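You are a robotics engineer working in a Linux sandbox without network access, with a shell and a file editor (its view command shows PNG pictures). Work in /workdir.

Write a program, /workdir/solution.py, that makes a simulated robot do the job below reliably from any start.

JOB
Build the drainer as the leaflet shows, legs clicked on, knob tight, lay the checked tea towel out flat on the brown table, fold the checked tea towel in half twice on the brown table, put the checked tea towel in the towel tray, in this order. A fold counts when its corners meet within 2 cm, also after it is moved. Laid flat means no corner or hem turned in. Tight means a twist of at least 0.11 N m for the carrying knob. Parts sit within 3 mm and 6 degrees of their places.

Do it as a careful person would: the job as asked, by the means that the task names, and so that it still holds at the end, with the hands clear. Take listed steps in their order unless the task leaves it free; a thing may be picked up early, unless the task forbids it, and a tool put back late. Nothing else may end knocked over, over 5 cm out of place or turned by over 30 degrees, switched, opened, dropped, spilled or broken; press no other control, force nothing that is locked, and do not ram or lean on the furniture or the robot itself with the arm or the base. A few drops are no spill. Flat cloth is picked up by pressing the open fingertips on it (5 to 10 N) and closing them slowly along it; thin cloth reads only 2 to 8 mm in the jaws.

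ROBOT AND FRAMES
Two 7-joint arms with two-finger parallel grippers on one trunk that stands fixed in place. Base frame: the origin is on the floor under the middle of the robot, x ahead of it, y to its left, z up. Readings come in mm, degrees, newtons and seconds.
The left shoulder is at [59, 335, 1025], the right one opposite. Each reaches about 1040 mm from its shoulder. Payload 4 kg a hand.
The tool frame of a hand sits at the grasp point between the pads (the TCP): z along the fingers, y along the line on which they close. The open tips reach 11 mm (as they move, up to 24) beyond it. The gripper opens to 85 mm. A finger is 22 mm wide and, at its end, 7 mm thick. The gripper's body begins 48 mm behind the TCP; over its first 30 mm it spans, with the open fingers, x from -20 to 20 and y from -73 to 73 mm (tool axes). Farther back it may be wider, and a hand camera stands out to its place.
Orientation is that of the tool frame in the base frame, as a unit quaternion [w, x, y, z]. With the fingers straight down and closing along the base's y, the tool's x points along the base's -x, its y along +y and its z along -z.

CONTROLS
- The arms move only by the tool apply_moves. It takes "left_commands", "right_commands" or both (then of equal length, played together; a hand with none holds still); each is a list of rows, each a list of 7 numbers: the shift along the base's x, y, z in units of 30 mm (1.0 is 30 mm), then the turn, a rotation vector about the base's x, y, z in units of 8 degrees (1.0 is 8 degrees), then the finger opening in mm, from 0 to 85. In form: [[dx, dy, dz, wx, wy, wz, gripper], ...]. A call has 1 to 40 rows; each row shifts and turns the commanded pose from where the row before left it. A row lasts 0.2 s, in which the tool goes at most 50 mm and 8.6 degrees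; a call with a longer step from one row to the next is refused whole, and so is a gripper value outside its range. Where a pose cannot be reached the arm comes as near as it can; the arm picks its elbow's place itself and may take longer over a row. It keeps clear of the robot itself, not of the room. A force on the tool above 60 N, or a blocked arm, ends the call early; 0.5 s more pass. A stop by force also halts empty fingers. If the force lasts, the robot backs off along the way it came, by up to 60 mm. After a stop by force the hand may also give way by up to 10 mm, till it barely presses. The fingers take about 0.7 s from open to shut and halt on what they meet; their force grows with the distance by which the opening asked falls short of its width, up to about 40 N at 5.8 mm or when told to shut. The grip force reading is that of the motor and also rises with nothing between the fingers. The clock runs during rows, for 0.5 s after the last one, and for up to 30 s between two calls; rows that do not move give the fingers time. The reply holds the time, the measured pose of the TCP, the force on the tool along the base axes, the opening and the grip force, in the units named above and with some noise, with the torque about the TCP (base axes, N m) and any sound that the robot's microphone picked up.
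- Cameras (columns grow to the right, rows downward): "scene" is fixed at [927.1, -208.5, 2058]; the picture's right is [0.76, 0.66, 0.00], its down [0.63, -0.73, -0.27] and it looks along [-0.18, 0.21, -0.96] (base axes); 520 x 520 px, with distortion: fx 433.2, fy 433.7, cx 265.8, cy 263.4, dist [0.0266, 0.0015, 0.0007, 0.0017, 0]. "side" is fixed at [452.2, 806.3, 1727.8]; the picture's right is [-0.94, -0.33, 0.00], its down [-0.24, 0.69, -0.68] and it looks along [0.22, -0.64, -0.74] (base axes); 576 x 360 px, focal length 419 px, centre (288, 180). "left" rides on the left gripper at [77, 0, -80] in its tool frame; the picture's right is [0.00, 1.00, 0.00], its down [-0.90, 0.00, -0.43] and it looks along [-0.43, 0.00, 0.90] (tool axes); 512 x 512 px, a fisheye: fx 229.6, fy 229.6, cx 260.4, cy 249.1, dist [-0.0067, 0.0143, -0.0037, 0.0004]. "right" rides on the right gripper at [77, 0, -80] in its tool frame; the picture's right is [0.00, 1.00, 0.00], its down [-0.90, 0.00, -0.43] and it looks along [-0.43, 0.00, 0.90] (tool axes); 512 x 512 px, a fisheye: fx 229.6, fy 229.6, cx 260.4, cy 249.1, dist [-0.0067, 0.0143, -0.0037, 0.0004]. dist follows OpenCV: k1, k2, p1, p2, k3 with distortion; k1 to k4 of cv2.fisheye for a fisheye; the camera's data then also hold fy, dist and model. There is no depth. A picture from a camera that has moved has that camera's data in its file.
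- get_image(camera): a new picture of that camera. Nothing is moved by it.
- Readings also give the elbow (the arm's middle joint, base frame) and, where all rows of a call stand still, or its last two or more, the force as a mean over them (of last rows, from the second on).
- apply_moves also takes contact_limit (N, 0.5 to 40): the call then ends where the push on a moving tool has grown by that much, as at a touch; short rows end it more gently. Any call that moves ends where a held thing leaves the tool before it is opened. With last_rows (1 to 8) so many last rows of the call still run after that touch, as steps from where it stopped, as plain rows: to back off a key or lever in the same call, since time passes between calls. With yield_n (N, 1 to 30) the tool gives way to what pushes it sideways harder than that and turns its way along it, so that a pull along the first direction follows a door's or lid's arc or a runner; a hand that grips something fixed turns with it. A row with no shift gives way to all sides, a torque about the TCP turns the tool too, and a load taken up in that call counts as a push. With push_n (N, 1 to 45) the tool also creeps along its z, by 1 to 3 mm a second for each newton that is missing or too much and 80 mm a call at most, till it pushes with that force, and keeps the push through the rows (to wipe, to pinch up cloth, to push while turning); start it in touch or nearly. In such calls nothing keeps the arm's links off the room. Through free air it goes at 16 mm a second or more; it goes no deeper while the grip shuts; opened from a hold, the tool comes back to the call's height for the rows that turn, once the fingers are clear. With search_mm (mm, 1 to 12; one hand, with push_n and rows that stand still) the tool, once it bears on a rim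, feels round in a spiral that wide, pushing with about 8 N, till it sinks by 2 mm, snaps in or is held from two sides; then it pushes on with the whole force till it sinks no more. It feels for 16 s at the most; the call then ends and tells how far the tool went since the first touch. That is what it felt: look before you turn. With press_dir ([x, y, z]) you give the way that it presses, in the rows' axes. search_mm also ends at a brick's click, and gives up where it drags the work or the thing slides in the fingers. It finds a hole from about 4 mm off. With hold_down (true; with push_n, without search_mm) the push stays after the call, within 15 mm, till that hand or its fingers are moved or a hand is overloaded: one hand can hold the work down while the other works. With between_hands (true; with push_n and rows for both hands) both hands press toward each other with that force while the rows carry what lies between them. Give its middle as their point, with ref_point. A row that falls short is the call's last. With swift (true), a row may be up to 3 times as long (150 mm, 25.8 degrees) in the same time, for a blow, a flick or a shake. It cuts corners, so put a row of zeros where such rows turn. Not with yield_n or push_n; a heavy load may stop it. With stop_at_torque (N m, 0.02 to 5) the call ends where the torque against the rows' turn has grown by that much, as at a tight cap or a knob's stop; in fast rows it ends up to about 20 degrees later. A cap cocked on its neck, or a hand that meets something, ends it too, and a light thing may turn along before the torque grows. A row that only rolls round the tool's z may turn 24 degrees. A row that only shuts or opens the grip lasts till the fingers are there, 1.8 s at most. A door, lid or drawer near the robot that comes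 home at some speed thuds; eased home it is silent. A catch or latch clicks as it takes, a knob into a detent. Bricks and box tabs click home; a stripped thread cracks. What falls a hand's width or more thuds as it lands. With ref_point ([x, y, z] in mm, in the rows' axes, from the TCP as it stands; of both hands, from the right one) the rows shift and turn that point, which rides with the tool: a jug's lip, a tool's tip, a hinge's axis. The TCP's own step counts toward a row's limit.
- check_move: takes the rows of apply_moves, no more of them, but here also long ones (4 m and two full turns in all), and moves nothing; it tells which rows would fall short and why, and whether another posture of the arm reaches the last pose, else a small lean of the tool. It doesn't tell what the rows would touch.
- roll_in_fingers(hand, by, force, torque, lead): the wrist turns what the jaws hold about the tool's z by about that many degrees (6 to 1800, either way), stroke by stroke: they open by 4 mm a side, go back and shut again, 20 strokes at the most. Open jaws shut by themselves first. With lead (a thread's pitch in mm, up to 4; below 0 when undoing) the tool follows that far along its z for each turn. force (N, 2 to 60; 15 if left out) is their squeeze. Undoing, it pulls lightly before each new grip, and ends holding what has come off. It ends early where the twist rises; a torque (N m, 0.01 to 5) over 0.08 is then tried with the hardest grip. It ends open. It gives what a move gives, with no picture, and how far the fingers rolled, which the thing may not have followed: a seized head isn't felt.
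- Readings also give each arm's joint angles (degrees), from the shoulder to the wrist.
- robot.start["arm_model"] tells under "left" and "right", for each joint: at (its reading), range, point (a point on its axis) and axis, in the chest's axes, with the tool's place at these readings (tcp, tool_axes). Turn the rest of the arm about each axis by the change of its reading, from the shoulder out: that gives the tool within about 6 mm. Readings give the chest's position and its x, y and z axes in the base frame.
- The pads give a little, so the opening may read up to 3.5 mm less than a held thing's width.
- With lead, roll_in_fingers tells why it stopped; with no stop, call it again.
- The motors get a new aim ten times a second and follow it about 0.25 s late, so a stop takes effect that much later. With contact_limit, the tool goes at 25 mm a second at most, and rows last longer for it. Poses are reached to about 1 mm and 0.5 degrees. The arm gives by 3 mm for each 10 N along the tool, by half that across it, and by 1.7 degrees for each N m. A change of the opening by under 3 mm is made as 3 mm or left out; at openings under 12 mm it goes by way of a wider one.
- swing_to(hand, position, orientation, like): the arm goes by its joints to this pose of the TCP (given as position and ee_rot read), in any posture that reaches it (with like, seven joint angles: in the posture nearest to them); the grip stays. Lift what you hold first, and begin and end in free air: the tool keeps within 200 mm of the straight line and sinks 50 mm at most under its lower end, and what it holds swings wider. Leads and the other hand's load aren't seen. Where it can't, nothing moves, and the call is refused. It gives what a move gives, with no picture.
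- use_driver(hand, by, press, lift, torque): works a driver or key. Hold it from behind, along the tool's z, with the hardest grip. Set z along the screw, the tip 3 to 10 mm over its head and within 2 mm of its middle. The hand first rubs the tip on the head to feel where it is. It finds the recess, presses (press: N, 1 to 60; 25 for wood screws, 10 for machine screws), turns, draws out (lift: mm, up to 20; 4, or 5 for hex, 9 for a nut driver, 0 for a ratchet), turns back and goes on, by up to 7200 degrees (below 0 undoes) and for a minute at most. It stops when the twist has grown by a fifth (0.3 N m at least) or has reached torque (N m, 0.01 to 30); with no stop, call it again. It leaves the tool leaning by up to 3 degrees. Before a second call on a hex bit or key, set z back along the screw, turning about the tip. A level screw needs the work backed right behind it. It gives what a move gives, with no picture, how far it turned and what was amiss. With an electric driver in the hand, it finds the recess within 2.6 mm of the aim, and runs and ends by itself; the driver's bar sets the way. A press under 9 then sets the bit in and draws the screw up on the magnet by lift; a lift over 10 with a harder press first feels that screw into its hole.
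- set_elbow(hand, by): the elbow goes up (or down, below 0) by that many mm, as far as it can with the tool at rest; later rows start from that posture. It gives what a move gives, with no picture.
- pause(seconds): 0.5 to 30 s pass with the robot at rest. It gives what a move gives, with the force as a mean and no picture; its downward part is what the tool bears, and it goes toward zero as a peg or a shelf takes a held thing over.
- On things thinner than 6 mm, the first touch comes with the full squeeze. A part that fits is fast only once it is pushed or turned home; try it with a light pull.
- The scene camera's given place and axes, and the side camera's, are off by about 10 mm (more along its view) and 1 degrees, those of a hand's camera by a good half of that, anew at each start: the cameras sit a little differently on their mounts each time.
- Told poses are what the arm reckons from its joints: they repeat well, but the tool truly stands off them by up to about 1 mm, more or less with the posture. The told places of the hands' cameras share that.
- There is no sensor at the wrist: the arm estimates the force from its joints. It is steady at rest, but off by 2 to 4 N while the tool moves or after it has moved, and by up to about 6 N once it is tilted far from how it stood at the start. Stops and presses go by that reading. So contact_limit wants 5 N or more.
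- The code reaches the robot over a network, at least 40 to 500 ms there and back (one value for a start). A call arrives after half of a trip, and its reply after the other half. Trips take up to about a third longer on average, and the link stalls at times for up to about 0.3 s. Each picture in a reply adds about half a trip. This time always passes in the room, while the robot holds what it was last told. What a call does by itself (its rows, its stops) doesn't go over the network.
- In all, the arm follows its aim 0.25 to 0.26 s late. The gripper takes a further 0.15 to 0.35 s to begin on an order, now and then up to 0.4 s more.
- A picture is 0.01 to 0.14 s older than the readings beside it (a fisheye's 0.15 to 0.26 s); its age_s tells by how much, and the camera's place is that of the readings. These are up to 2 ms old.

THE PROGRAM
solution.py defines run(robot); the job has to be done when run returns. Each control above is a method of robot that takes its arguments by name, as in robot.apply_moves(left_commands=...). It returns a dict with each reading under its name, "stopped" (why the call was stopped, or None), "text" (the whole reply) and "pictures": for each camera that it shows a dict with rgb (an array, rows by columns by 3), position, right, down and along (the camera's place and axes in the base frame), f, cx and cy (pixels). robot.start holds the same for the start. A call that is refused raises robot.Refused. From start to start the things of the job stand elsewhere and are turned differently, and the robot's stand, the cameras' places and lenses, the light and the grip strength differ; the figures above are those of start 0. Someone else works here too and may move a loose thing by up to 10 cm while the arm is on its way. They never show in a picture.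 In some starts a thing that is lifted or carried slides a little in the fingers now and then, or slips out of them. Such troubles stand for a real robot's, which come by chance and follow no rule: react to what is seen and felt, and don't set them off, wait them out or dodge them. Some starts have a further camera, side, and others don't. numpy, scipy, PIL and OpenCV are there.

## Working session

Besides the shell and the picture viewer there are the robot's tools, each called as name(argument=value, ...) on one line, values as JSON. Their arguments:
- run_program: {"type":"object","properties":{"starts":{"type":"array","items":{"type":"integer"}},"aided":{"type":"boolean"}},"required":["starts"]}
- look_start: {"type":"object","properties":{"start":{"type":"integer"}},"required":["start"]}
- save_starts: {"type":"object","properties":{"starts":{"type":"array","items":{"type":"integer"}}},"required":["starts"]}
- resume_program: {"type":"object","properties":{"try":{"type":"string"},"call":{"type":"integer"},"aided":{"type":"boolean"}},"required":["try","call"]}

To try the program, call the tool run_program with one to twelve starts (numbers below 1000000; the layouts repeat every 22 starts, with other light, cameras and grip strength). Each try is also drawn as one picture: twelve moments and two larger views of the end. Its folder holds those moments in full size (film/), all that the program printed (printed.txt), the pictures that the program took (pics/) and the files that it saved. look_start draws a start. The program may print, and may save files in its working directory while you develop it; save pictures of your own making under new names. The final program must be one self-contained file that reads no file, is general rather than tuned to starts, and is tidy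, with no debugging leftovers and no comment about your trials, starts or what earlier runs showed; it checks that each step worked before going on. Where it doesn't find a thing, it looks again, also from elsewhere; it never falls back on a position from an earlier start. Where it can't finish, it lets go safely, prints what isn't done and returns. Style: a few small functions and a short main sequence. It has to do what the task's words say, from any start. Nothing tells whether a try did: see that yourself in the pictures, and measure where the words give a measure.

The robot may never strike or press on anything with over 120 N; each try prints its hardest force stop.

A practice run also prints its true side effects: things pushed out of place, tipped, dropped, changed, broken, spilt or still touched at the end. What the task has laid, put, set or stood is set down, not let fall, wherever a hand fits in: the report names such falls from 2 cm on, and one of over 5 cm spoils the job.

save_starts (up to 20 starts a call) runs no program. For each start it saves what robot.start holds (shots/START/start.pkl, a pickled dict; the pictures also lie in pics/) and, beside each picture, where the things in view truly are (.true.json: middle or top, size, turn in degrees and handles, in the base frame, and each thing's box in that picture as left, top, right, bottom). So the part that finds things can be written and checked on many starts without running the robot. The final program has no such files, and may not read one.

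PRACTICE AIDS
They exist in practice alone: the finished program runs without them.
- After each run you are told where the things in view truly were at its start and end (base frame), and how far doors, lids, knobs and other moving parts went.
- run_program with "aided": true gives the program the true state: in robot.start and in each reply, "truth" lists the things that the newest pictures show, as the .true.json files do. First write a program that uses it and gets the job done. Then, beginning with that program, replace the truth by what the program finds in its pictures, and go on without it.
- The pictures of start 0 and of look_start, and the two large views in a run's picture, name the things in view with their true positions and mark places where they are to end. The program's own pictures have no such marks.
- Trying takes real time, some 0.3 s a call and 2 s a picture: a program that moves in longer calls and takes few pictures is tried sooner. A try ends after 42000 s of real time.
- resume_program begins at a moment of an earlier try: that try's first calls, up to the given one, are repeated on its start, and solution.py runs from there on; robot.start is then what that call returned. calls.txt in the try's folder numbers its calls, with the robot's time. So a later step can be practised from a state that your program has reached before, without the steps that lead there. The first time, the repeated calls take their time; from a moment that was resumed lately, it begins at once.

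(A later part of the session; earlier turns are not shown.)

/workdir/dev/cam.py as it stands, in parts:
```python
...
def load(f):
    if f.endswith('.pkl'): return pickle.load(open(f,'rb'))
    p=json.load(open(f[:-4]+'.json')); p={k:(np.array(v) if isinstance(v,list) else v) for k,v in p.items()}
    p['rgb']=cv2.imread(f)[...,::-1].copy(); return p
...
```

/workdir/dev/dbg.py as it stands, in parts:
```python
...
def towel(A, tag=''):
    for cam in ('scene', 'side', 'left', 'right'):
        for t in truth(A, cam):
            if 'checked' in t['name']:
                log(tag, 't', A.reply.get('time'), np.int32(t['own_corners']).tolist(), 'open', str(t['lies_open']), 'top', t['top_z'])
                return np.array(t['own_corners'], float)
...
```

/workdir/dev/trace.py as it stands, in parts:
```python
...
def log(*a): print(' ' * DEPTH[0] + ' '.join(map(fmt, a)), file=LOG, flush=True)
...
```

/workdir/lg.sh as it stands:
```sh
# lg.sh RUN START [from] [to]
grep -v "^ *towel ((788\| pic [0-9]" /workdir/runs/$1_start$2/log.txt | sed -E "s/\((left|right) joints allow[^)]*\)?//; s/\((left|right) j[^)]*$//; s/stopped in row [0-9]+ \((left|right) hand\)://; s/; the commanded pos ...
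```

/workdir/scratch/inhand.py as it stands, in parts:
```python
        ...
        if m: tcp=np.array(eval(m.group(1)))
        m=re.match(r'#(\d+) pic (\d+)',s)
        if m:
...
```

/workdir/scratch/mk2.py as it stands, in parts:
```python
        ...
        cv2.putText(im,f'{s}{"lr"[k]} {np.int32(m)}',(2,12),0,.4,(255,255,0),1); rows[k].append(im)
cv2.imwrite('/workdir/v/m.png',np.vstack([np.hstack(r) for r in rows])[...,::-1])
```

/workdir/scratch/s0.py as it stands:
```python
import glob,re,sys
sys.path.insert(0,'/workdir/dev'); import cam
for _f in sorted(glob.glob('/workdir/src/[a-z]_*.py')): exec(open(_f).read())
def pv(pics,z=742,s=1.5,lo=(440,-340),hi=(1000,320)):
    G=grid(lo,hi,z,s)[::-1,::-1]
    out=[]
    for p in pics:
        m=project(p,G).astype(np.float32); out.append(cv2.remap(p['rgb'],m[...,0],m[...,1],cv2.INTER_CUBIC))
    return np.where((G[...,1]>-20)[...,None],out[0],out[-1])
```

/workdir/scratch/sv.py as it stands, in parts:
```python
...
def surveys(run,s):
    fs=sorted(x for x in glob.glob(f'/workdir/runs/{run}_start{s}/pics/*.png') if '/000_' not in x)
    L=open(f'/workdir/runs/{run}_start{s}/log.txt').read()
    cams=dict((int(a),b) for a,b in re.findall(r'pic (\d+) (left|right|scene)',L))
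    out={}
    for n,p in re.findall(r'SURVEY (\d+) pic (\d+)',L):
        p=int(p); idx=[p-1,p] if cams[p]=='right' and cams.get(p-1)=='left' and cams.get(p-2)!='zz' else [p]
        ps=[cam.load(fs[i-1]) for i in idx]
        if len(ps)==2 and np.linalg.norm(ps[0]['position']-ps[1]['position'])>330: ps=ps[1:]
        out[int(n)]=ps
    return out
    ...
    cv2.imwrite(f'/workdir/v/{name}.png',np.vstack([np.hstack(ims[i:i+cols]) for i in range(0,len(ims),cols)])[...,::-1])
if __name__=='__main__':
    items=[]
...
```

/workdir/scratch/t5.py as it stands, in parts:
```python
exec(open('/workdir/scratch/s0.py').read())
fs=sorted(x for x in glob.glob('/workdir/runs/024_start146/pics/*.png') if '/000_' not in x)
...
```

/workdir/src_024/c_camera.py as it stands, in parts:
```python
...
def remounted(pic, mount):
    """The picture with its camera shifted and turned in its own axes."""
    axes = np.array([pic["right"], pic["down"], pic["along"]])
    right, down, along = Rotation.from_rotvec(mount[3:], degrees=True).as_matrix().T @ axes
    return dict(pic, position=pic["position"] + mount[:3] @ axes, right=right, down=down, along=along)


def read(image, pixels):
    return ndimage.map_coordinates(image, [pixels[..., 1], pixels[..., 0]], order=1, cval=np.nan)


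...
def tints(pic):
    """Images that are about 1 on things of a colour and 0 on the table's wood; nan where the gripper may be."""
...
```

```bash
cd /workdir && python3 - <<'E'
import pickle,glob,numpy as np
for n in sorted(int(d.split('/')[-1]) for d in glob.glob('shots/*')):
    s=pickle.load(open(f'shots/{n}/start.pkl','rb'))
    print(n,*(f"{np.int32(s[h+'_position']).tolist()} q{np.int32(s[h+'_joint angles']).tolist()}".replace(' ','') for h in('left','right')))
E
for s in 200 201 202 203 204 205 206 207 208 209 210 211; do echo -n "$s "; grep -E "^ *#[0-9]+ [0-9]+s l" runs/025_start$s/log.txt | head -1 | sed -E 's/^ *//; s/ w .* (q\[[^]]*\]) (e-?[0-9]+).*/ \1 \2/'; done
```

```text
0 [505,201,1043]q[-5,25,-34,79,14,79,151] [431,-159,1079]q[-7,18,-44,83,12,83,142]
1 [416,194,1085]q[-2,11,-28,87,5,82,153] [429,-164,1056]q[-7,18,-43,87,13,78,143]
2 [457,293,1066]q[-41,26,-71,87,25,84,149] [494,-225,1060]q[-22,29,-60,79,26,85,143]
3 [420,185,1085]q[-1,12,-29,86,6,82,151] [501,-209,996]q[-19,33,-57,86,28,76,139]
4 [472,268,1039]q[-9,17,-24,88,7,75,164] [511,-183,1031]q[-9,30,-46,78,21,80,143]
5 [503,306,990]q[-38,41,-75,89,40,80,140] [514,-175,987]q[-8,32,-44,82,23,74,141]
6 [478,257,1068]q[-27,25,-58,82,21,84,150] [510,-187,1011]q[-11,31,-48,81,23,77,142]
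7 [472,270,1005]q[-35,32,-69,92,31,76,141] [519,-161,1037]q[-3,30,-40,74,19,81,144]
8 [481,253,1079]q[-13,19,-33,80,10,83,160] [510,-187,1012]q[-12,32,-50,81,24,78,141]
9 [417,192,1085]q[3,11,-21,87,4,82,154] [519,-158,1002]q[-1,31,-37,78,19,75,143]
10 [488,239,1072]q[-27,31,-68,79,29,88,141] [501,-208,1026]q[-17,31,-55,82,25,80,142]
11 [483,249,1080]q[-25,25,-57,79,21,86,149] [505,-201,978]q[-14,32,-49,87,25,72,141]
12 [471,269,1047]q[-30,25,-58,87,21,80,150] [491,-232,1021]q[-25,32,-63,85,29,80,140]
13 [495,223,1060]q[-7,22,-32,79,11,81,155] [494,-228,1031]q[-25,32,-65,83,29,81,139]
14 [474,265,1078]q[-13,17,-31,82,9,82,162] [518,-163,1030]q[-6,32,-45,75,22,81,141]
15 [495,224,1065]q[-15,25,-46,78,18,83,150] [438,-139,1066]q[-1,20,-41,83,13,81,140]
16 [422,182,1079]q[3,12,-23,87,5,81,152] [509,-191,1036]q[-11,29,-47,78,22,81,144]
17 [503,205,1020]q[-15,30,-50,82,23,78,143] [505,-198,1033]q[-13,30,-50,79,22,80,143]
18 [499,301,1061]q[-37,34,-72,80,32,88,147] [514,-175,1008]q[-7,31,-44,80,22,77,142]
19 [501,208,1023]q[-8,25,-36,82,15,76,151] [497,-219,1036]q[-22,32,-62,82,28,82,140]
20 [501,211,1009]q[-24,38,-70,84,36,82,132] [493,-227,1002]q[-23,32,-59,87,28,76,140]
21 [489,235,988]q[-14,25,-38,90,16,69,152] [502,-209,1042]q[-16,29,-52,79,22,81,144]
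200 #2 5s l [694.9,383.8,1010.4] q[-7,50,-8,34,6,95,137] e376
201 #2 5s l [694.8,384.4,1008.6] q[-14,54,-37,34,29,97,129] e422
202 #2 4s l [694.3,384.5,1008.8] q[-7,50,-8,34,6,94,137] e376
203 #2 5s l [695.1,383.8,1009.1] q[-15,54,-42,33,34,98,128] e428
204 #2 4s l [694.2,385.1,1008.0] q[-13,53,-31,34,24,96,130] e413
205 #2 5s l [694.6,384.5,1008.3] q[-14,54,-39,34,31,97,128] e424
206 #2 5s l [694.7,384.3,1008.2] q[-15,55,-42,33,33,98,128] e426
207 #2 5s l [695.0,383.8,1008.1] q[-14,54,-38,34,30,97,129] e421
208 #2 4s l [694.3,384.1,1008.7] q[-8,50,-10,35,8,94,136] e381
209 #2 5s l [694.7,384.2,1009.4] q[-12,52,-29,34,22,96,131] e410
210 #2 4s l [694.2,383.9,1009.2] q[157,-61,106,35,60,105,122] e455
211 #2 4s l [694.5,384.2,1008.4] q[-14,54,-39,34,30,97,128] e423
```

save_starts(starts=[210,100,101,102,103,104,105,106,107,108,109,110,111,200,209,211,34,56,78,122])

```text
shots/210: start.pkl, pics/000_scene.true.json, pics/000_right.true.json, pics/000_left.true.json, pics/000_side.true.json
shots/100: start.pkl, pics/000_scene.true.json, pics/000_right.true.json, pics/000_left.true.json, pics/000_side.true.json
shots/101: start.pkl, pics/000_scene.true.json, pics/000_right.true.json, pics/000_left.true.json, pics/000_side.true.json
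shots/102: start.pkl, pics/000_scene.true.json, pics/000_right.true.json, pics/000_left.true.json, pics/000_side.true.json
shots/103: start.pkl, pics/000_scene.true.json, pics/000_right.true.json, pics/000_left.true.json, pics/000_side.true.json
shots/104: start.pkl, pics/000_scene.true.json, pics/000_right.true.json, pics/000_left.true.json, pics/000_side.true.json
shots/105: start.pkl, pics/000_scene.true.json, pics/000_right.true.json, pics/000_left.true.json, pics/000_side.true.json
shots/106: start.pkl, pics/000_scene.true.json, pics/000_right.true.json, pics/000_left.true.json, pics/000_side.true.json
shots/107: start.pkl, pics/000_scene.true.json, pics/000_right.true.json, pics/000_left.true.json, pics/000_side.true.json
shots/108: start.pkl, pics/000_scene.true.json, pics/000_right.true.json, pics/000_left.true.json, pics/000_side.true.json
shots/109: start.pkl, pics/000_scene.true.json, pics/000_right.true.json, pics/000_left.true.json, pics/000_side.true.json
shots/110: start.pkl, pics/000_scene.true.json, pics/000_right.true.json, pics/000_left.true.json, pics/000_side.true.json
shots/111: start.pkl, pics/000_scene.true.json, pics/000_right.true.json, pics/000_left.true.json, pics/000_side.true.json
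shots/200: start.pkl, pics/000_scene.true.json, pics/000_right.true.json, pics/000_left.true.json, pics/000_side.true.json
shots/209: start.pkl, pics/000_scene.true.json, pics/000_right.true.json, pics/000_left.true.json, pics/000_side.true.json
shots/211: start.pkl, pics/000_scene.true.json, pics/000_right.true.json, pics/000_left.true.json, pics/000_side.true.json
shots/34: start.pkl, pics/000_scene.true.json, pics/000_right.true.json, pics/000_left.true.json, pics/000_side.true.json
shots/56: start.pkl, pics/000_scene.true.json, pics/000_right.true.json, pics/000_left.true.json, pics/000_side.true.json
shots/78: start.pkl, pics/000_scene.true.json, pics/000_right.true.json, pics/000_left.true.json, pics/000_side.true.json
shots/122: start.pkl, pics/000_scene.true.json, pics/000_right.true.json, pics/000_left.true.json, pics/000_side.true.json
```

```bash
cd /workdir && python3 - <<'E'
import pickle,glob,numpy as np
for n in sorted(int(d.split('/')[-1]) for d in glob.glob('shots/*')):
    if n<22: continue
    s=pickle.load(open(f'shots/{n}/start.pkl','rb'))
    print(n,*(f"{np.int32(s[h+'_position']).tolist()} q{np.int32(s[h+'_joint angles']).tolist()}".replace(' ','') for h in('left','right')))
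s=pickle.load(open('shots/0/start.pkl','rb')); m=s['arm_model']['left']; print({k:np.round(v,2).tolist() for k,v in m.items()})
E
```

```text
34 [485,245,1009]q[-9,21,-29,89,11,71,158] [490,-234,1030]q[-26,31,-63,84,28,80,141]
56 [494,224,1066]q[0,20,-21,79,7,81,159] [501,-209,1003]q[-19,33,-57,85,28,77,139]
78 [543,313,990]q[-27,35,-51,81,27,76,155] [441,-131,1049]q[2,20,-36,84,12,78,140]
100 [472,268,1045]q[-34,28,-66,87,26,81,146] [503,-205,1010]q[-16,31,-52,83,24,77,142]
101 [508,189,985]q[-12,32,-48,84,25,73,141] [429,-165,1063]q[-8,18,-44,86,13,80,143]
102 [534,328,977]q[-38,49,-79,84,48,85,139] [500,-212,1003]q[-19,32,-56,85,27,76,140]
103 [508,191,996]q[-13,33,-51,83,26,76,140] [510,-187,1027]q[-10,30,-47,79,22,79,143]
104 [549,273,985]q[-19,35,-45,80,25,75,153] [501,-210,1011]q[-18,32,-55,84,26,77,141]
105 [463,282,1057]q[-37,26,-66,87,24,82,149] [511,-182,1011]q[-10,31,-47,80,23,77,142]
106 [509,189,1017]q[-8,29,-42,81,19,77,145] [500,-213,1024]q[-21,33,-61,82,29,81,139]
107 [488,237,1072]q[-27,31,-68,78,29,88,141] [496,-219,999]q[-20,31,-55,87,26,75,141]
108 [478,258,995]q[-19,23,-41,92,16,69,154] [516,-167,977]q[-6,33,-43,82,23,72,140]
109 [505,197,982]q[-10,30,-43,86,21,71,144] [431,-160,1067]q[-7,18,-44,85,13,80,142]
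110 [495,221,1052]q[-2,21,-24,80,9,79,158] [500,-213,1049]q[-16,27,-50,79,21,82,146]
111 [477,261,1008]q[-11,20,-28,91,10,70,160] [526,-133,985]q[1,34,-37,77,20,75,140]
122 [512,181,1048]q[-6,28,-40,75,18,82,146] [495,-224,1024]q[-24,33,-64,84,30,81,138]
200 [490,233,1061]q[-2,19,-21,81,7,80,160] [428,-167,1083]q[-9,17,-45,84,12,83,144]
209 [477,258,1085]q[-22,21,-48,80,15,85,155] [444,-119,1038]q[4,22,-35,84,12,77,139]
210 [467,276,1045]q[136,-46,81,91,45,95,126] [441,-127,1061]q[0,21,-40,82,13,81,139]
211 [507,293,1016]q[-31,31,-59,85,27,78,150] [505,-199,1012]q[-14,31,-50,82,24,77,142]Traceback (most recent call last):
  File "<stdin>", line 6, in <module>
    return _wrapfunc(a, 'round', decimals=decimals, out=out)
    return _wrapit(obj, method, *args, **kwds)
    result = getattr(arr, method)(*args, **kwds)
numpy._core._exceptions._UFuncOutputCastingError: Cannot cast ufunc 'multiply' output from dtype('float64') to dtype('bool') with casting rule 'same_kind'
```

```bash
cd /workdir && cat > dl.sh <<'E'
# dl.sh RUN START FROMCALL TOCALL : compact drainer log
sh lg.sh $1 $2 | awk -v a=$3 -v b=$4 '{ if (match($0,/^ *#[0-9]+/)) { n=substr($0,RSTART,RLENGTH); gsub(/[ #]/,"",n); n+=0 } if (n>=a && n<=b) print }' | grep -v "= standing\|= lying\|= fit" | sed -E 's/^ +//; s/ q\[.*\] e-?[0-9]+//; s/\.[0-9]([],])/\1/g; s/ l \[/ [/' | cut -c1-170
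E
for s in 200 209 211; do echo == $s; grep -nE "left the tool|> stand_up|slid|thud|force on the tool (rose|exce)" runs/025_start$s/log.txt | sed -E 's/ +/ /g; s/ q\[.*\] e-?[0-9]+//' | cut -c1-200 | head -8; done; for s in 201 202 203 204 205 206 207 208; do echo -n "$s: "; sed '/ALL built/q' runs/025_start$s/log.txt | grep -cE "left the tool|> stand_up|slid|thud"; done
```

```text
== 200
339: #217 466s l [552.7,185.4,951.2] w 19.8/2 F [-1.7,0.5,1.1] stopped in row 4 (left hand): the held thing left the tool; the commanded pose is now the measured one (left joints allow a turn about th
342: > stand_up cup [616.7,393.0,818.0,-3.1,0.0,0.0] 
366: #236 494s l [535.9,186.4,933.0] w 68.8/0 F [-0.4,1.7,2.6] (left joints allow a turn about the tool's z of: [130.0, -270.0],heard: thud, thud, thud)
383: #249 508s l [640.3,84.5,952.4] w 34.6/2 F [-1.3,0.6,0.3] stopped in row 4 (left hand): the held thing left the tool; the commanded pose is now the measured one (left joints allow a turn about the
386: > stand_up cup [616.7,393.0,818.0,-3.1,0.0,0.0] 
410: #268 540s l [549.2,172.3,934.2] w 67.8/0 F [-0.5,1.3,1.8] (left joints allow a turn about the tool's z of: [160.0, -260.0],heard: thud, thud)
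411: #269 541s l [549.0,172.1,949.9] w 67.8/0 F [-0.5,0.2,1.2] (left joints allow a turn about the tool's z of: [180.0, -260.0],heard: thud, thud)
451: #300 577s l [551.2,184.9,953.4] w 40.0/0 F [-1.9,-2.1,0.1] stopped in row 4 (left hand): the held thing left the tool; the commanded pose is now the measured one (left joints allow a turn about t
== 209
82: #56 92s l [624.8,346.4,974.3] w 0.0/32 F [0.0,-0.1,0.7] stopped in row 3 (left hand): the held thing left the tool; the commanded pose is now the measured one (left joints allow a turn about the t
85: > stand_up leg [611.5,366.3,756.0,9.2,0.0,0.0] 
219: > stand_up leg [611.3,366.5,756.0,9.2,0.0,0.0] 
285: > stand_up leg [611.3,366.5,756.0,9.2,0.0,0.0] 
351: > stand_up leg [611.3,366.5,756.0,9.2,0.0,0.0] 
417: > stand_up leg [611.3,366.5,756.0,9.2,0.0,0.0] 
== 211
239: #157 236s l [624.9,-172.3,874.2] w 0.0/33 F [-1.6,2.0,-0.4] stopped in row 4 (left hand): the held thing left the tool; the commanded pose is now the measured one (left joints allow a turn about 
242: > stand_up ring [626.7,374.0,818.0,1.8,0.0,0.0] 
317: #210 314s l [559.9,283.8,964.7] w 0.0/35 F [0.2,0.6,0.6] stopped in row 7 (left hand): the held thing left the tool; the commanded pose is now the measured one (left joints allow a turn about the
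318: #211 315s l [560.1,283.5,964.7] w 43.5/0 F [1.0,1.3,0.0] (left joints allow a turn about the tool's z of: [200.0, -240.0],heard: thud)
320: > stand_up knob [626.5,374.0,818.0,1.8,0.0,0.0] 
380: > stand_up knob [626.5,374.0,818.0,1.8,0.0,0.0] 
440: > stand_up knob [626.5,374.0,818.0,1.8,0.0,0.0] 
500: > stand_up knob [626.5,374.0,818.0,1.8,0.0,0.0] 
201: 0
202: 0
203: 0
204: 0
205: 0
206: 0
207: 0
208: 0
```

```bash
cd /workdir && echo 200; sh dl.sh 025 200 209 237; echo; echo 209; sh dl.sh 025 209 51 57;  echo 211; sh dl.sh 025 211 155 158; sh dl.sh 025 211 204 211
```

```text
200
#209 457s [479,207,939] w 68.5/0 F [-1,-0,-0]
< find_part ([553,185,740,0],<60>)
= best_grasp [553,185,818,173,0,-0]
#212 460s [553,185,891] w 68.5/0 F [-1,-0,1]
#215 462s [553,185,841] w 68.5/0 F [-1,0,-0]
#216 464s [553,185,842] w 50.9/41 F [-2,0,0]
#217 466s [552,185,951] w 19.8/2 F [-1,0,1]   the held thing left the tool
#218 467s [552,185,951] w 68.5/0 F [-1,1,0]
#219 468s [552,185,966] w 68.5/0 F [-0,-0,-1]
> stand_up  cup [616,393,818,-3]
> find_fallen  cup [616,393,818,-3]
#220 469s [478,207,958] w 68.5/0 F [-0,-0,1]
= fallen [533,81,766,80]
#223 472s [465,118,938] w 68.5/0 F [-1,-0,1]
= fallen [532,76,766,80]
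#226 475s [548,139,938] w 68.5/0 F [-0,-0,-0]
< find_fallen ([532,76,766,80],<60>)
= best_grasp [539,117,759,260,-4,-24]
#229 480s [541,127,892] w 68.5/0 F [-1,2,1]
#230 481s [541,127,799] w 68.5/0 F [-1,-0,-1]
#231 483s [541,127,779] w 68.5/0 F [-2,1,0] {contact_limit:7}
= lower -9.95
#232 485s [541,127,780] w 51.5/41 F [-1,0,0]
#233 487s [541,127,950] w 51.5/41 F [-1,0,1]
> set_aside  cup [0,0,827,165,62,-16] <60>
#234 491s [534,187,940] w 51.5/41 F [-1,1,0]   (left hand out of reach, approached as far as the arm can: row 15 (row 15: joint 4 at its end (1 is at the shou,left joints
#235 492s [535,186,932] w 51.5/41 F [1,1,2] {contact_limit:7}  (left hand out of reach, approached as far as the arm can: row 3 (row 3: joint 4 at its end (1 is at the sh
= lower 94.22
#236 494s [535,186,933] w 68.8/0 F [-0,1,2]
#237 495s [536,186,948] w 68.8/0 F [1,1,1]
> pick_up  cup [616,393,818,-3]
> find_part  cup [616,393,818,-3]

209
#51 84s [535,219,799] w 16.0/38 F [0,0,0]
#52 87s [534,219,909] w 16.0/39 F [0,0,0]
< pick_up <96>
> locate  left base [611,366,756,9] 951.00 -20.79
#53 89s [538,394,974] w 16.0/39 F [0,0,0]
< locate [611,366,756,9]
> sink_in  [689,310,792,159] 12 45
#56 92s [624,346,974] w 0.0/32 F [0,-0,0]   the held thing left the tool
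#57 94s [625,346,974] w 32.1/0 F [0,-0,0]
211
#155 233s [625,-172,767] w 49.6/0 F [0,1,0]
#156 235s [625,-172,766] w 34.0/44 F [0,1,1]
#157 236s [624,-172,874] w 0.0/33 F [-1,2,-0]   the held thing left the tool
#158 238s [625,-172,874] w 50.0/0 F [-1,2,0]
#204 305s [560,27,860] w 43.9/0 F [-0,0,-0]
#207 308s [560,27,810] w 43.9/0 F [-1,0,0]
#208 310s [560,27,810] w 27.9/44 F [-0,0,0]
#209 312s [561,28,921] w 27.9/44 F [-0,-0,0]
< pick_up <80>
> locate  left plate [626,374,818,1] 962.00 -28.23
#210 314s [559,283,964] w 0.0/35 F [0,0,0]   the held thing left the tool
#211 315s [560,283,964] w 43.5/0 F [1,1,0]
```

```bash
cd /workdir
cat > scratch/pp.py <<'E'
exec(open('/workdir/scratch/s0.py').read())
def pics_of(run,s):
    fs=sorted(x for x in glob.glob(f'/workdir/runs/{run}_start{s}/pics/*.png') if '/000_' not in x)
    L=open(f'/workdir/runs/{run}_start{s}/log.txt').read()
    return {int(c):fs[int(p)-1] for c,p in re.findall(r'#(\d+) pic (\d+)',L)}
def after(run,s,call,k=0):
    P=pics_of(run,s); c=[c for c in sorted(P) if c>call][k]; return c,P[c]
if __name__=='__main__':
    ims=[]
    for a in sys.argv[2:]:
        s,call,*k=map(int,a.split(':')); c,f=after(sys.argv[1],s,call,*k); im=cv2.imread(f)[20:340,76:436].copy(); cv2.putText(im,f'{s}#{c}',(4,14),0,.5,(0,255,255),1); ims.append(im)
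    while len(ims)%4: ims.append(ims[0]*0)
    cv2.imwrite('/workdir/v/m.png',np.vstack([np.hstack(ims[i:i+4]) for i in range(0,len(ims),4)]))
E
python3 scratch/pp.py 025 200:219 200:219:1 200:251 200:302 209:58 209:58:2 211:159 211:212; grep -n "= fallen" runs/025_start209/log.txt | head -3;  sh dl.sh 025 200 250 268 | grep -E "fallen|grasp|aside|lower"; sh dl.sh 025 200 300 330 | grep -E "fallen|grasp|aside|lower|thud"
```

```text
89:    = fallen [673.9,450.3,748.0,255.0,0.0,0.0]
92:    = fallen None
95:    = fallen [672.2,449.1,748.0,190.0,0.0,0.0]
> find_fallen  cup [616,393,818,-3]
= fallen [670,11,766,115]
= fallen [671,9,766,115]
< find_fallen ([671,9,766,115],<56>)
= best_grasp [654,46,757,295,6,-13]
= lower -9.85
> set_aside  cup [0,0,827,165,72,-19] <56>
= lower 97.18
> find_fallen  cup [616,393,818,-3]
= fallen [524,87,766,75]
= fallen [526,96,766,75]
< find_fallen ([526,96,766,75],<52>)
= best_grasp [537,135,757,255,-3,-14]
= lower -10.03
> set_aside  cup [0,0,827,165,72,-19] <52>
= lower 98.01
```

View /workdir/v/m.png

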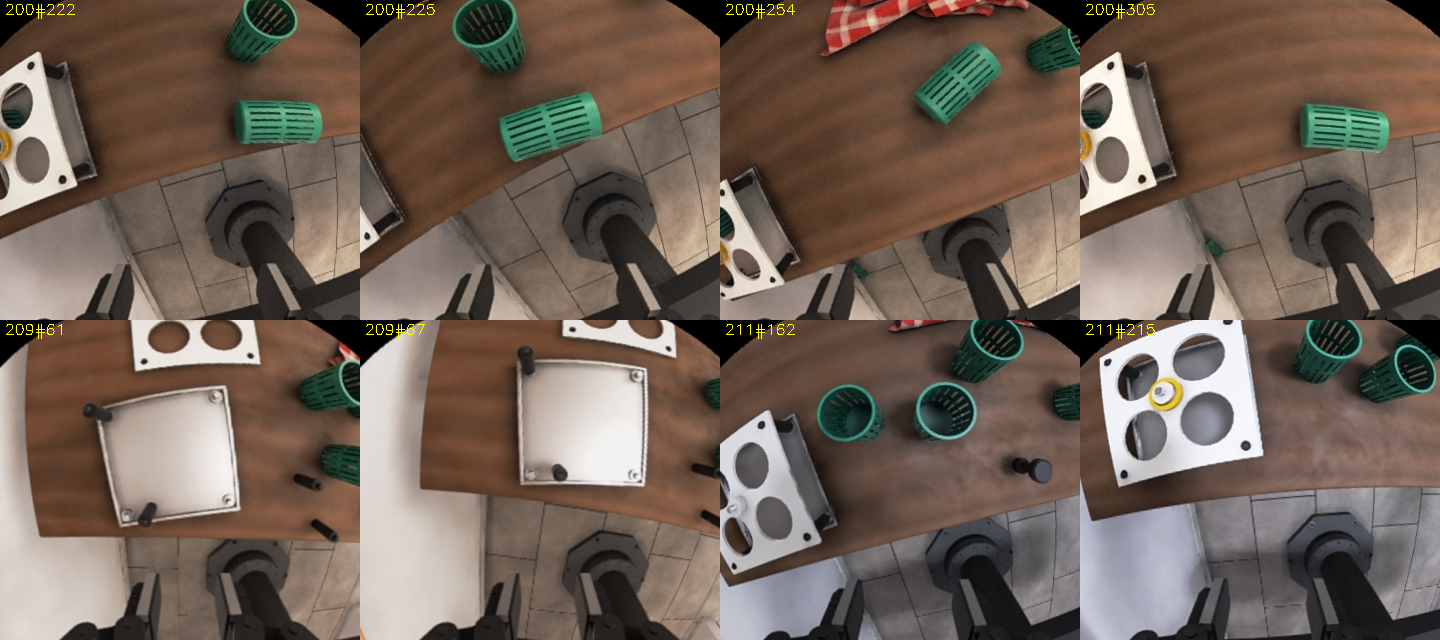

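```bash
cd /workdir
grep -n "= fallen\|FORCED" runs/022_start134/log.txt | head -8; sh dl.sh 022 134 1 999 | grep -B2 -m3 "= fallen \[" | grep "#" ; cat > scratch/t6.py <<'E'
exec(open('/workdir/scratch/pp.py').read().split("if __name__")[0])
def mount_of(run,s):
    return np.array(eval(re.search(r'fit_mount \((\[[^]]*\])',open(f'/workdir/runs/{run}_start{s}/log.txt').read())[1]))
def load(run,s,f):
    p=remounted(cam.load(f),mount_of(run,s)); return dict(p,**tints(p))
if __name__=='__main__':
    L=open('/workdir/runs/022_start134/log.txt').read(); cs=[int(c) for c in re.findall(r'#(\d+) pic \d+ left\n(?:.*towel.*\n)?\s*= fallen \[',L)][:2]; print(cs)
    ims=[]
    for run,s,c in [('025',209,60),('025',211,214)]+[('022',134,c-1) for c in cs]:
        p=load(run,s,after(run,s,c)[1]); d=np.uint8(np.nan_to_num(p['dark'])*255)
        ims.append(np.vstack([p['rgb'][30:290,96:416],np.dstack([d]*3)[30:290,96:416]]))
    cv2.imwrite('/workdir/v/m.png',np.hstack(ims)[...,::-1])
E
python3 scratch/t6.py
```

```text
41:  FORCED DROP leg
50:    = fallen [692.9,113.9,748.0,275.0,0.0,0.0]
53:    = fallen [692.9,114.1,748.0,275.0,0.0,0.0]
70:    = fallen None
73:    = fallen None
76:    = fallen [586.3,145.1,748.0,55.0,0.0,0.0]
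79:    = fallen [585.8,144.9,748.0,55.0,0.0,0.0]
96:    = fallen [588.4,140.8,748.0,45.0,0.0,0.0]
#36 46s [565,190,958] w 31.5/0 F [-2,-0,-2]
#39 49s [619,140,939] w 31.5/0 F [-1,-1,-3]
#57 71s [499,140,958] w 31.9/0 F [-2,-1,-1]
[38, 41]
```

View /workdir/v/m.png

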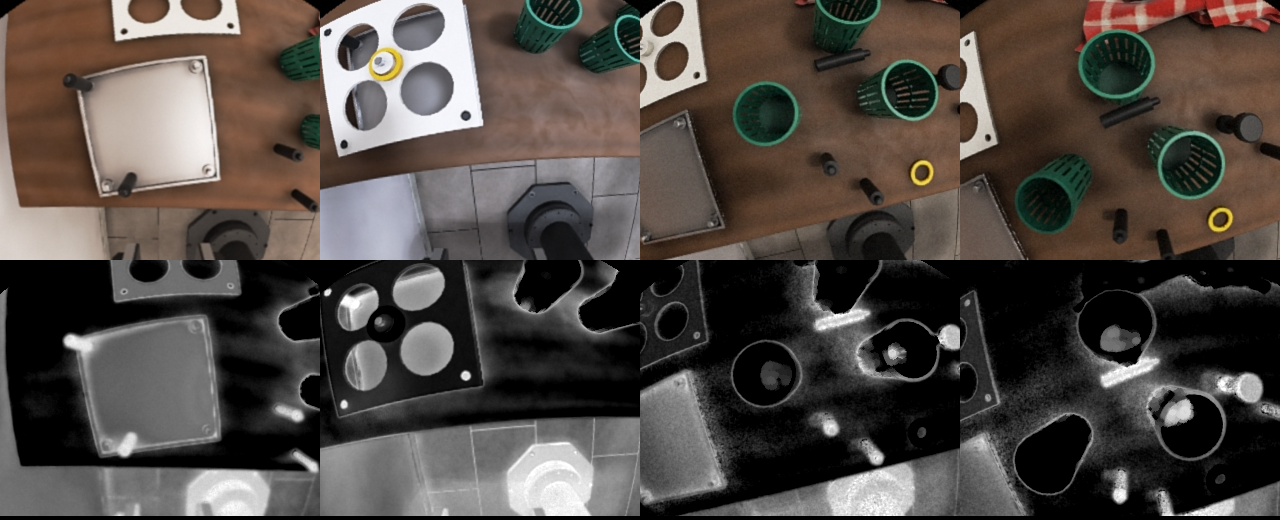

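```bash
cd /workdir && ls src dev && wc -l src/*.py && cat src/a_*.py src/b_*.py
```

```text
dev:
base0.py
cam.py
clear.py
cloth0.py
ctrace.py
dbg.py
dtrace.py
exp1.py
exp10.py
exp2.py
exp3.py
exp4.py
exp5.py
exp6.py
exp7.py
exp8.py
exp9.py
fake.py
kin.py
mont.py
trace.py

src:
a_head.py
b_motion.py
c_camera.py
d_sight.py
e_parts.py
f_cloth.py
z_main.py
   28 src/a_head.py
  157 src/b_motion.py
   53 src/c_camera.py
  177 src/d_sight.py
  351 src/e_parts.py
  474 src/f_cloth.py
   27 src/z_main.py
 1267 total
from collections import namedtuple

import cv2
import numpy as np
from scipy import ndimage, optimize
from scipy.spatial.transform import Rotation

HANDS = ("left", "right")
SIDE = {"left": 1, "right": -1}
SHOULDER = {hand: np.array([59.0, 335.0 * SIDE[hand], 1025.0]) for hand in HANDS}
FINGERS_DOWN = Rotation.from_quat([0, 1, 0, 0])
DOWN = [0, 0, -1]
TIP = 24.0            # from the TCP to the shut fingertips
HAND_LENGTH = 333.5   # from the wrist to the shut fingertips
REACH = 710.0         # from the shoulder to the wrist
WRIST_DOWN = [15, 22, 20, 90, -10, 68, 0]   # joint angles of two postures with the elbow up
WRIST_BACK = [-5, 25, 0, 112, 100, -60, 5]
TABLE = 740.0
OVER_CUPS = TABLE + 110
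OVER_KNOB = TABLE + 175


class Unfinished(Exception):
    """A step cannot be done."""


class Lost(Exception):
    """A part is not where it should be: it has left the fingers, or none is standing."""


# ---------------------------------------------------------------- motion
# A pose holds the place of the shut fingertips, the hand's yaw, and its lean:
# a level vector that points where the fingers point, as long as the angle.

def unit(degrees):
    return np.array([np.cos(np.radians(degrees)), np.sin(np.radians(degrees))])


def bearing(v):
    return np.degrees(np.arctan2(v[1], v[0]))


def wrap(degrees, period=360.0):
    return (degrees + period / 2) % period - period / 2


def leaning(lean):
    return Rotation.from_rotvec([lean[1], -lean[0], 0], degrees=True)


def turn_of(pose):
    return leaning(pose[4:6]) * Rotation.from_euler("z", pose[3], degrees=True) * FINGERS_DOWN


def posed(tip, turn, rough_yaw):
    """The pose with this turn; its yaw is the one within half a turn of `rough_yaw`."""
    along = turn.apply([0, 0, 1])
    lean = unit(bearing(along)) * np.degrees(np.arccos(np.clip(-along[2], -1, 1)))
    yaw = bearing((leaning(lean).inv() * turn).apply([-1, 0, 0]))
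    return np.array([*tip, rough_yaw + wrap(yaw - rough_yaw), *lean])


def tip_loss(width):
    """How much shorter the fingers are at this opening."""
    return np.interp(width, [16, 34, 52, 85], [0, 1, 3.7, 13])


def shifted(pose, x=0.0, y=0.0, z=0.0):
    return pose + np.array([x, y, z, 0, 0, 0])


def raised(pose, z):
    return shifted(pose, z=max(0.0, z - pose[2]))


def reach_needed(hand, pose):
    return np.linalg.norm(pose[:3] - turn_of(pose).apply([0, 0, HAND_LENGTH]) - SHOULDER[hand])


def in_reach(hand, pose, towards=None):
    """The pose, leaning on `towards` (or away from the shoulder) as far as it takes to reach it."""
    way = np.r_[0, 0, 0, 0, unit(bearing(pose[:2] - SHOULDER[hand][:2]) if towards is None else towards)]
    while reach_needed(hand, pose) > REACH and np.linalg.norm(pose[4:]) < 80:
        pose = pose + way
    return pose


def pose_of(hand, xy, z, heading=0.0, lean=(0.0, 0.0), towards=None):
    """A pose in reach with the hand's camera on the side of `heading`."""
    return in_reach(hand, np.array([xy[0], xy[1], z, heading + 180 * SIDE[hand], *lean], float), towards)


class Arms:
    """Plays paths of poses on the two arms and keeps the newest readings."""

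    def __init__(self, robot):
        self.robot = robot
        self.carried = None   # the width of the part in the left hand
        self.opening = {h: float(np.clip(robot.start[h + "_width"], 0, 85)) for h in HANDS}
        self.aim = {h: np.zeros(6) for h in HANDS}
        self.mount = {h: np.zeros(6) for h in HANDS}
        for hand in HANDS:
            forearm = np.array(robot.start[hand + "_position"][:2]) - robot.start[hand + "_elbow"][:2]
            self.aim[hand][3] = bearing(forearm) + SIDE[hand] * (180 - robot.start[hand + "_joint angles"][6])
        self.take(robot.start)

    def pose(self, hand):
        w, x, y, z = self.reply[hand + "_ee_rot"]
        turn = Rotation.from_quat([x, y, z, w])
        return posed(self.reply[hand + "_position"] + turn.apply([0, 0, TIP]), turn, self.aim[hand][3])

    def width(self, hand):
        return self.reply[hand + "_width"]

    def heard(self, sound):
        return any(line.startswith("heard") and sound in line for line in self.reply["text"].splitlines())

    def take(self, reply, exact=False):
        """Note a reply. After a plain move the aim is only nudged towards the noisy reading."""
        self.reply = reply
        for hand in HANDS:
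            error = self.pose(hand) - self.aim[hand]
            self.aim[hand] += error * (0.3 if exact and np.abs(error).max() < 2.5 else 1.0)

    def row(self, hand, pose, opening):
        before, after = turn_of(self.aim[hand]), turn_of(pose)
        shift = pose[:3] - self.aim[hand][:3] - after.apply([0, 0, TIP]) + before.apply([0, 0, TIP])
        turn = (after * before.inv()).as_rotvec(degrees=True)
        self.aim[hand], self.opening[hand] = np.array(pose, float), opening
        shift, turn = shift / max(1, np.linalg.norm(shift) / 49), turn / max(1, np.linalg.norm(turn) / 8.5)
        return [*map(float, shift / 30), *map(float, turn / 8), float(opening)]

    def play(self, tracks, **options):
        """Play one pose and opening per row for each hand; False if that was cut short."""
        for first in range(0, len(next(iter(tracks.values()))), 40):
            yaws = {hand: self.aim[hand][3] for hand in tracks}
            commands = {hand + "_commands": [self.row(hand, *step) for step in track[first:first + 40]]
                        for hand, track in tracks.items()}
            reply = self.robot.apply_moves(**commands, **options)
            for hand in tracks if reply["stopped"] else ():
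                self.aim[hand][3] = (self.aim[hand][3] + yaws[hand]) / 2
            self.take(reply, exact=not reply["stopped"] and "push_n" not in options)
            if self.carried and abs(self.width("left") - self.carried) > 4:
                self.carried = None
                raise Lost
            if reply["stopped"] or "out of reach" in reply["text"]:
                return False
        return True

    def move(self, paths, opening=None, step=45.0, turn=8.0, **options):
        """Move each hand in `paths` through its poses, the hands keeping pace with each other."""
        paths = {h: [self.aim[h], *np.atleast_2d(p)] for h, p in paths.items()}
        tracks = {h: [] for h in paths}
        for k in range(1, len(next(iter(paths.values())))):
            spans = [p[k] - p[k - 1] for p in paths.values()]
            rows = max(max(np.linalg.norm(s[:3]) / step, np.linalg.norm(s[3:]) / turn) for s in spans)
            shares = np.linspace(0, 1, max(1, int(np.ceil(rows))) + 1)[1:]
            for (hand, path), span in zip(paths.items(), spans):
                width = self.opening[hand] if opening is None else opening
                tracks[hand] += [(path[k - 1] + s * span, width) for s in shares]
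        return self.play(tracks, **options)

    def swing(self, hand, pose, posture):
        """Go to a pose in free air: by the joints, to the posture nearest to the given one, or else straight."""
        turn = turn_of(pose)
        try:
            reply = self.robot.swing_to(hand=hand, position=(pose[:3] - turn.apply([0, 0, TIP])).tolist(),
                                        orientation=np.roll(turn.as_quat(), 1).tolist(), like=posture)
        except self.robot.Refused:
            self.move({hand: pose})
        else:
            self.aim[hand] = pose.copy()
            self.take(reply)

    def lift_elbow(self, hand):
        self.take(self.robot.set_elbow(hand=hand, by=300), exact=True)

    def fingers(self, hands, openings, **options):
        """Stand still while the fingers go through these openings, one per row."""
        return self.play({h: [(self.aim[h].copy(), w) for w in openings] for h in hands}, **options)

    def picture(self, hand):
        self.robot.pause(seconds=0.5)
        pic = remounted(self.robot.get_image(camera=hand)["pictures"][hand], self.mount[hand])
        return dict(pic, **tints(pic))
```

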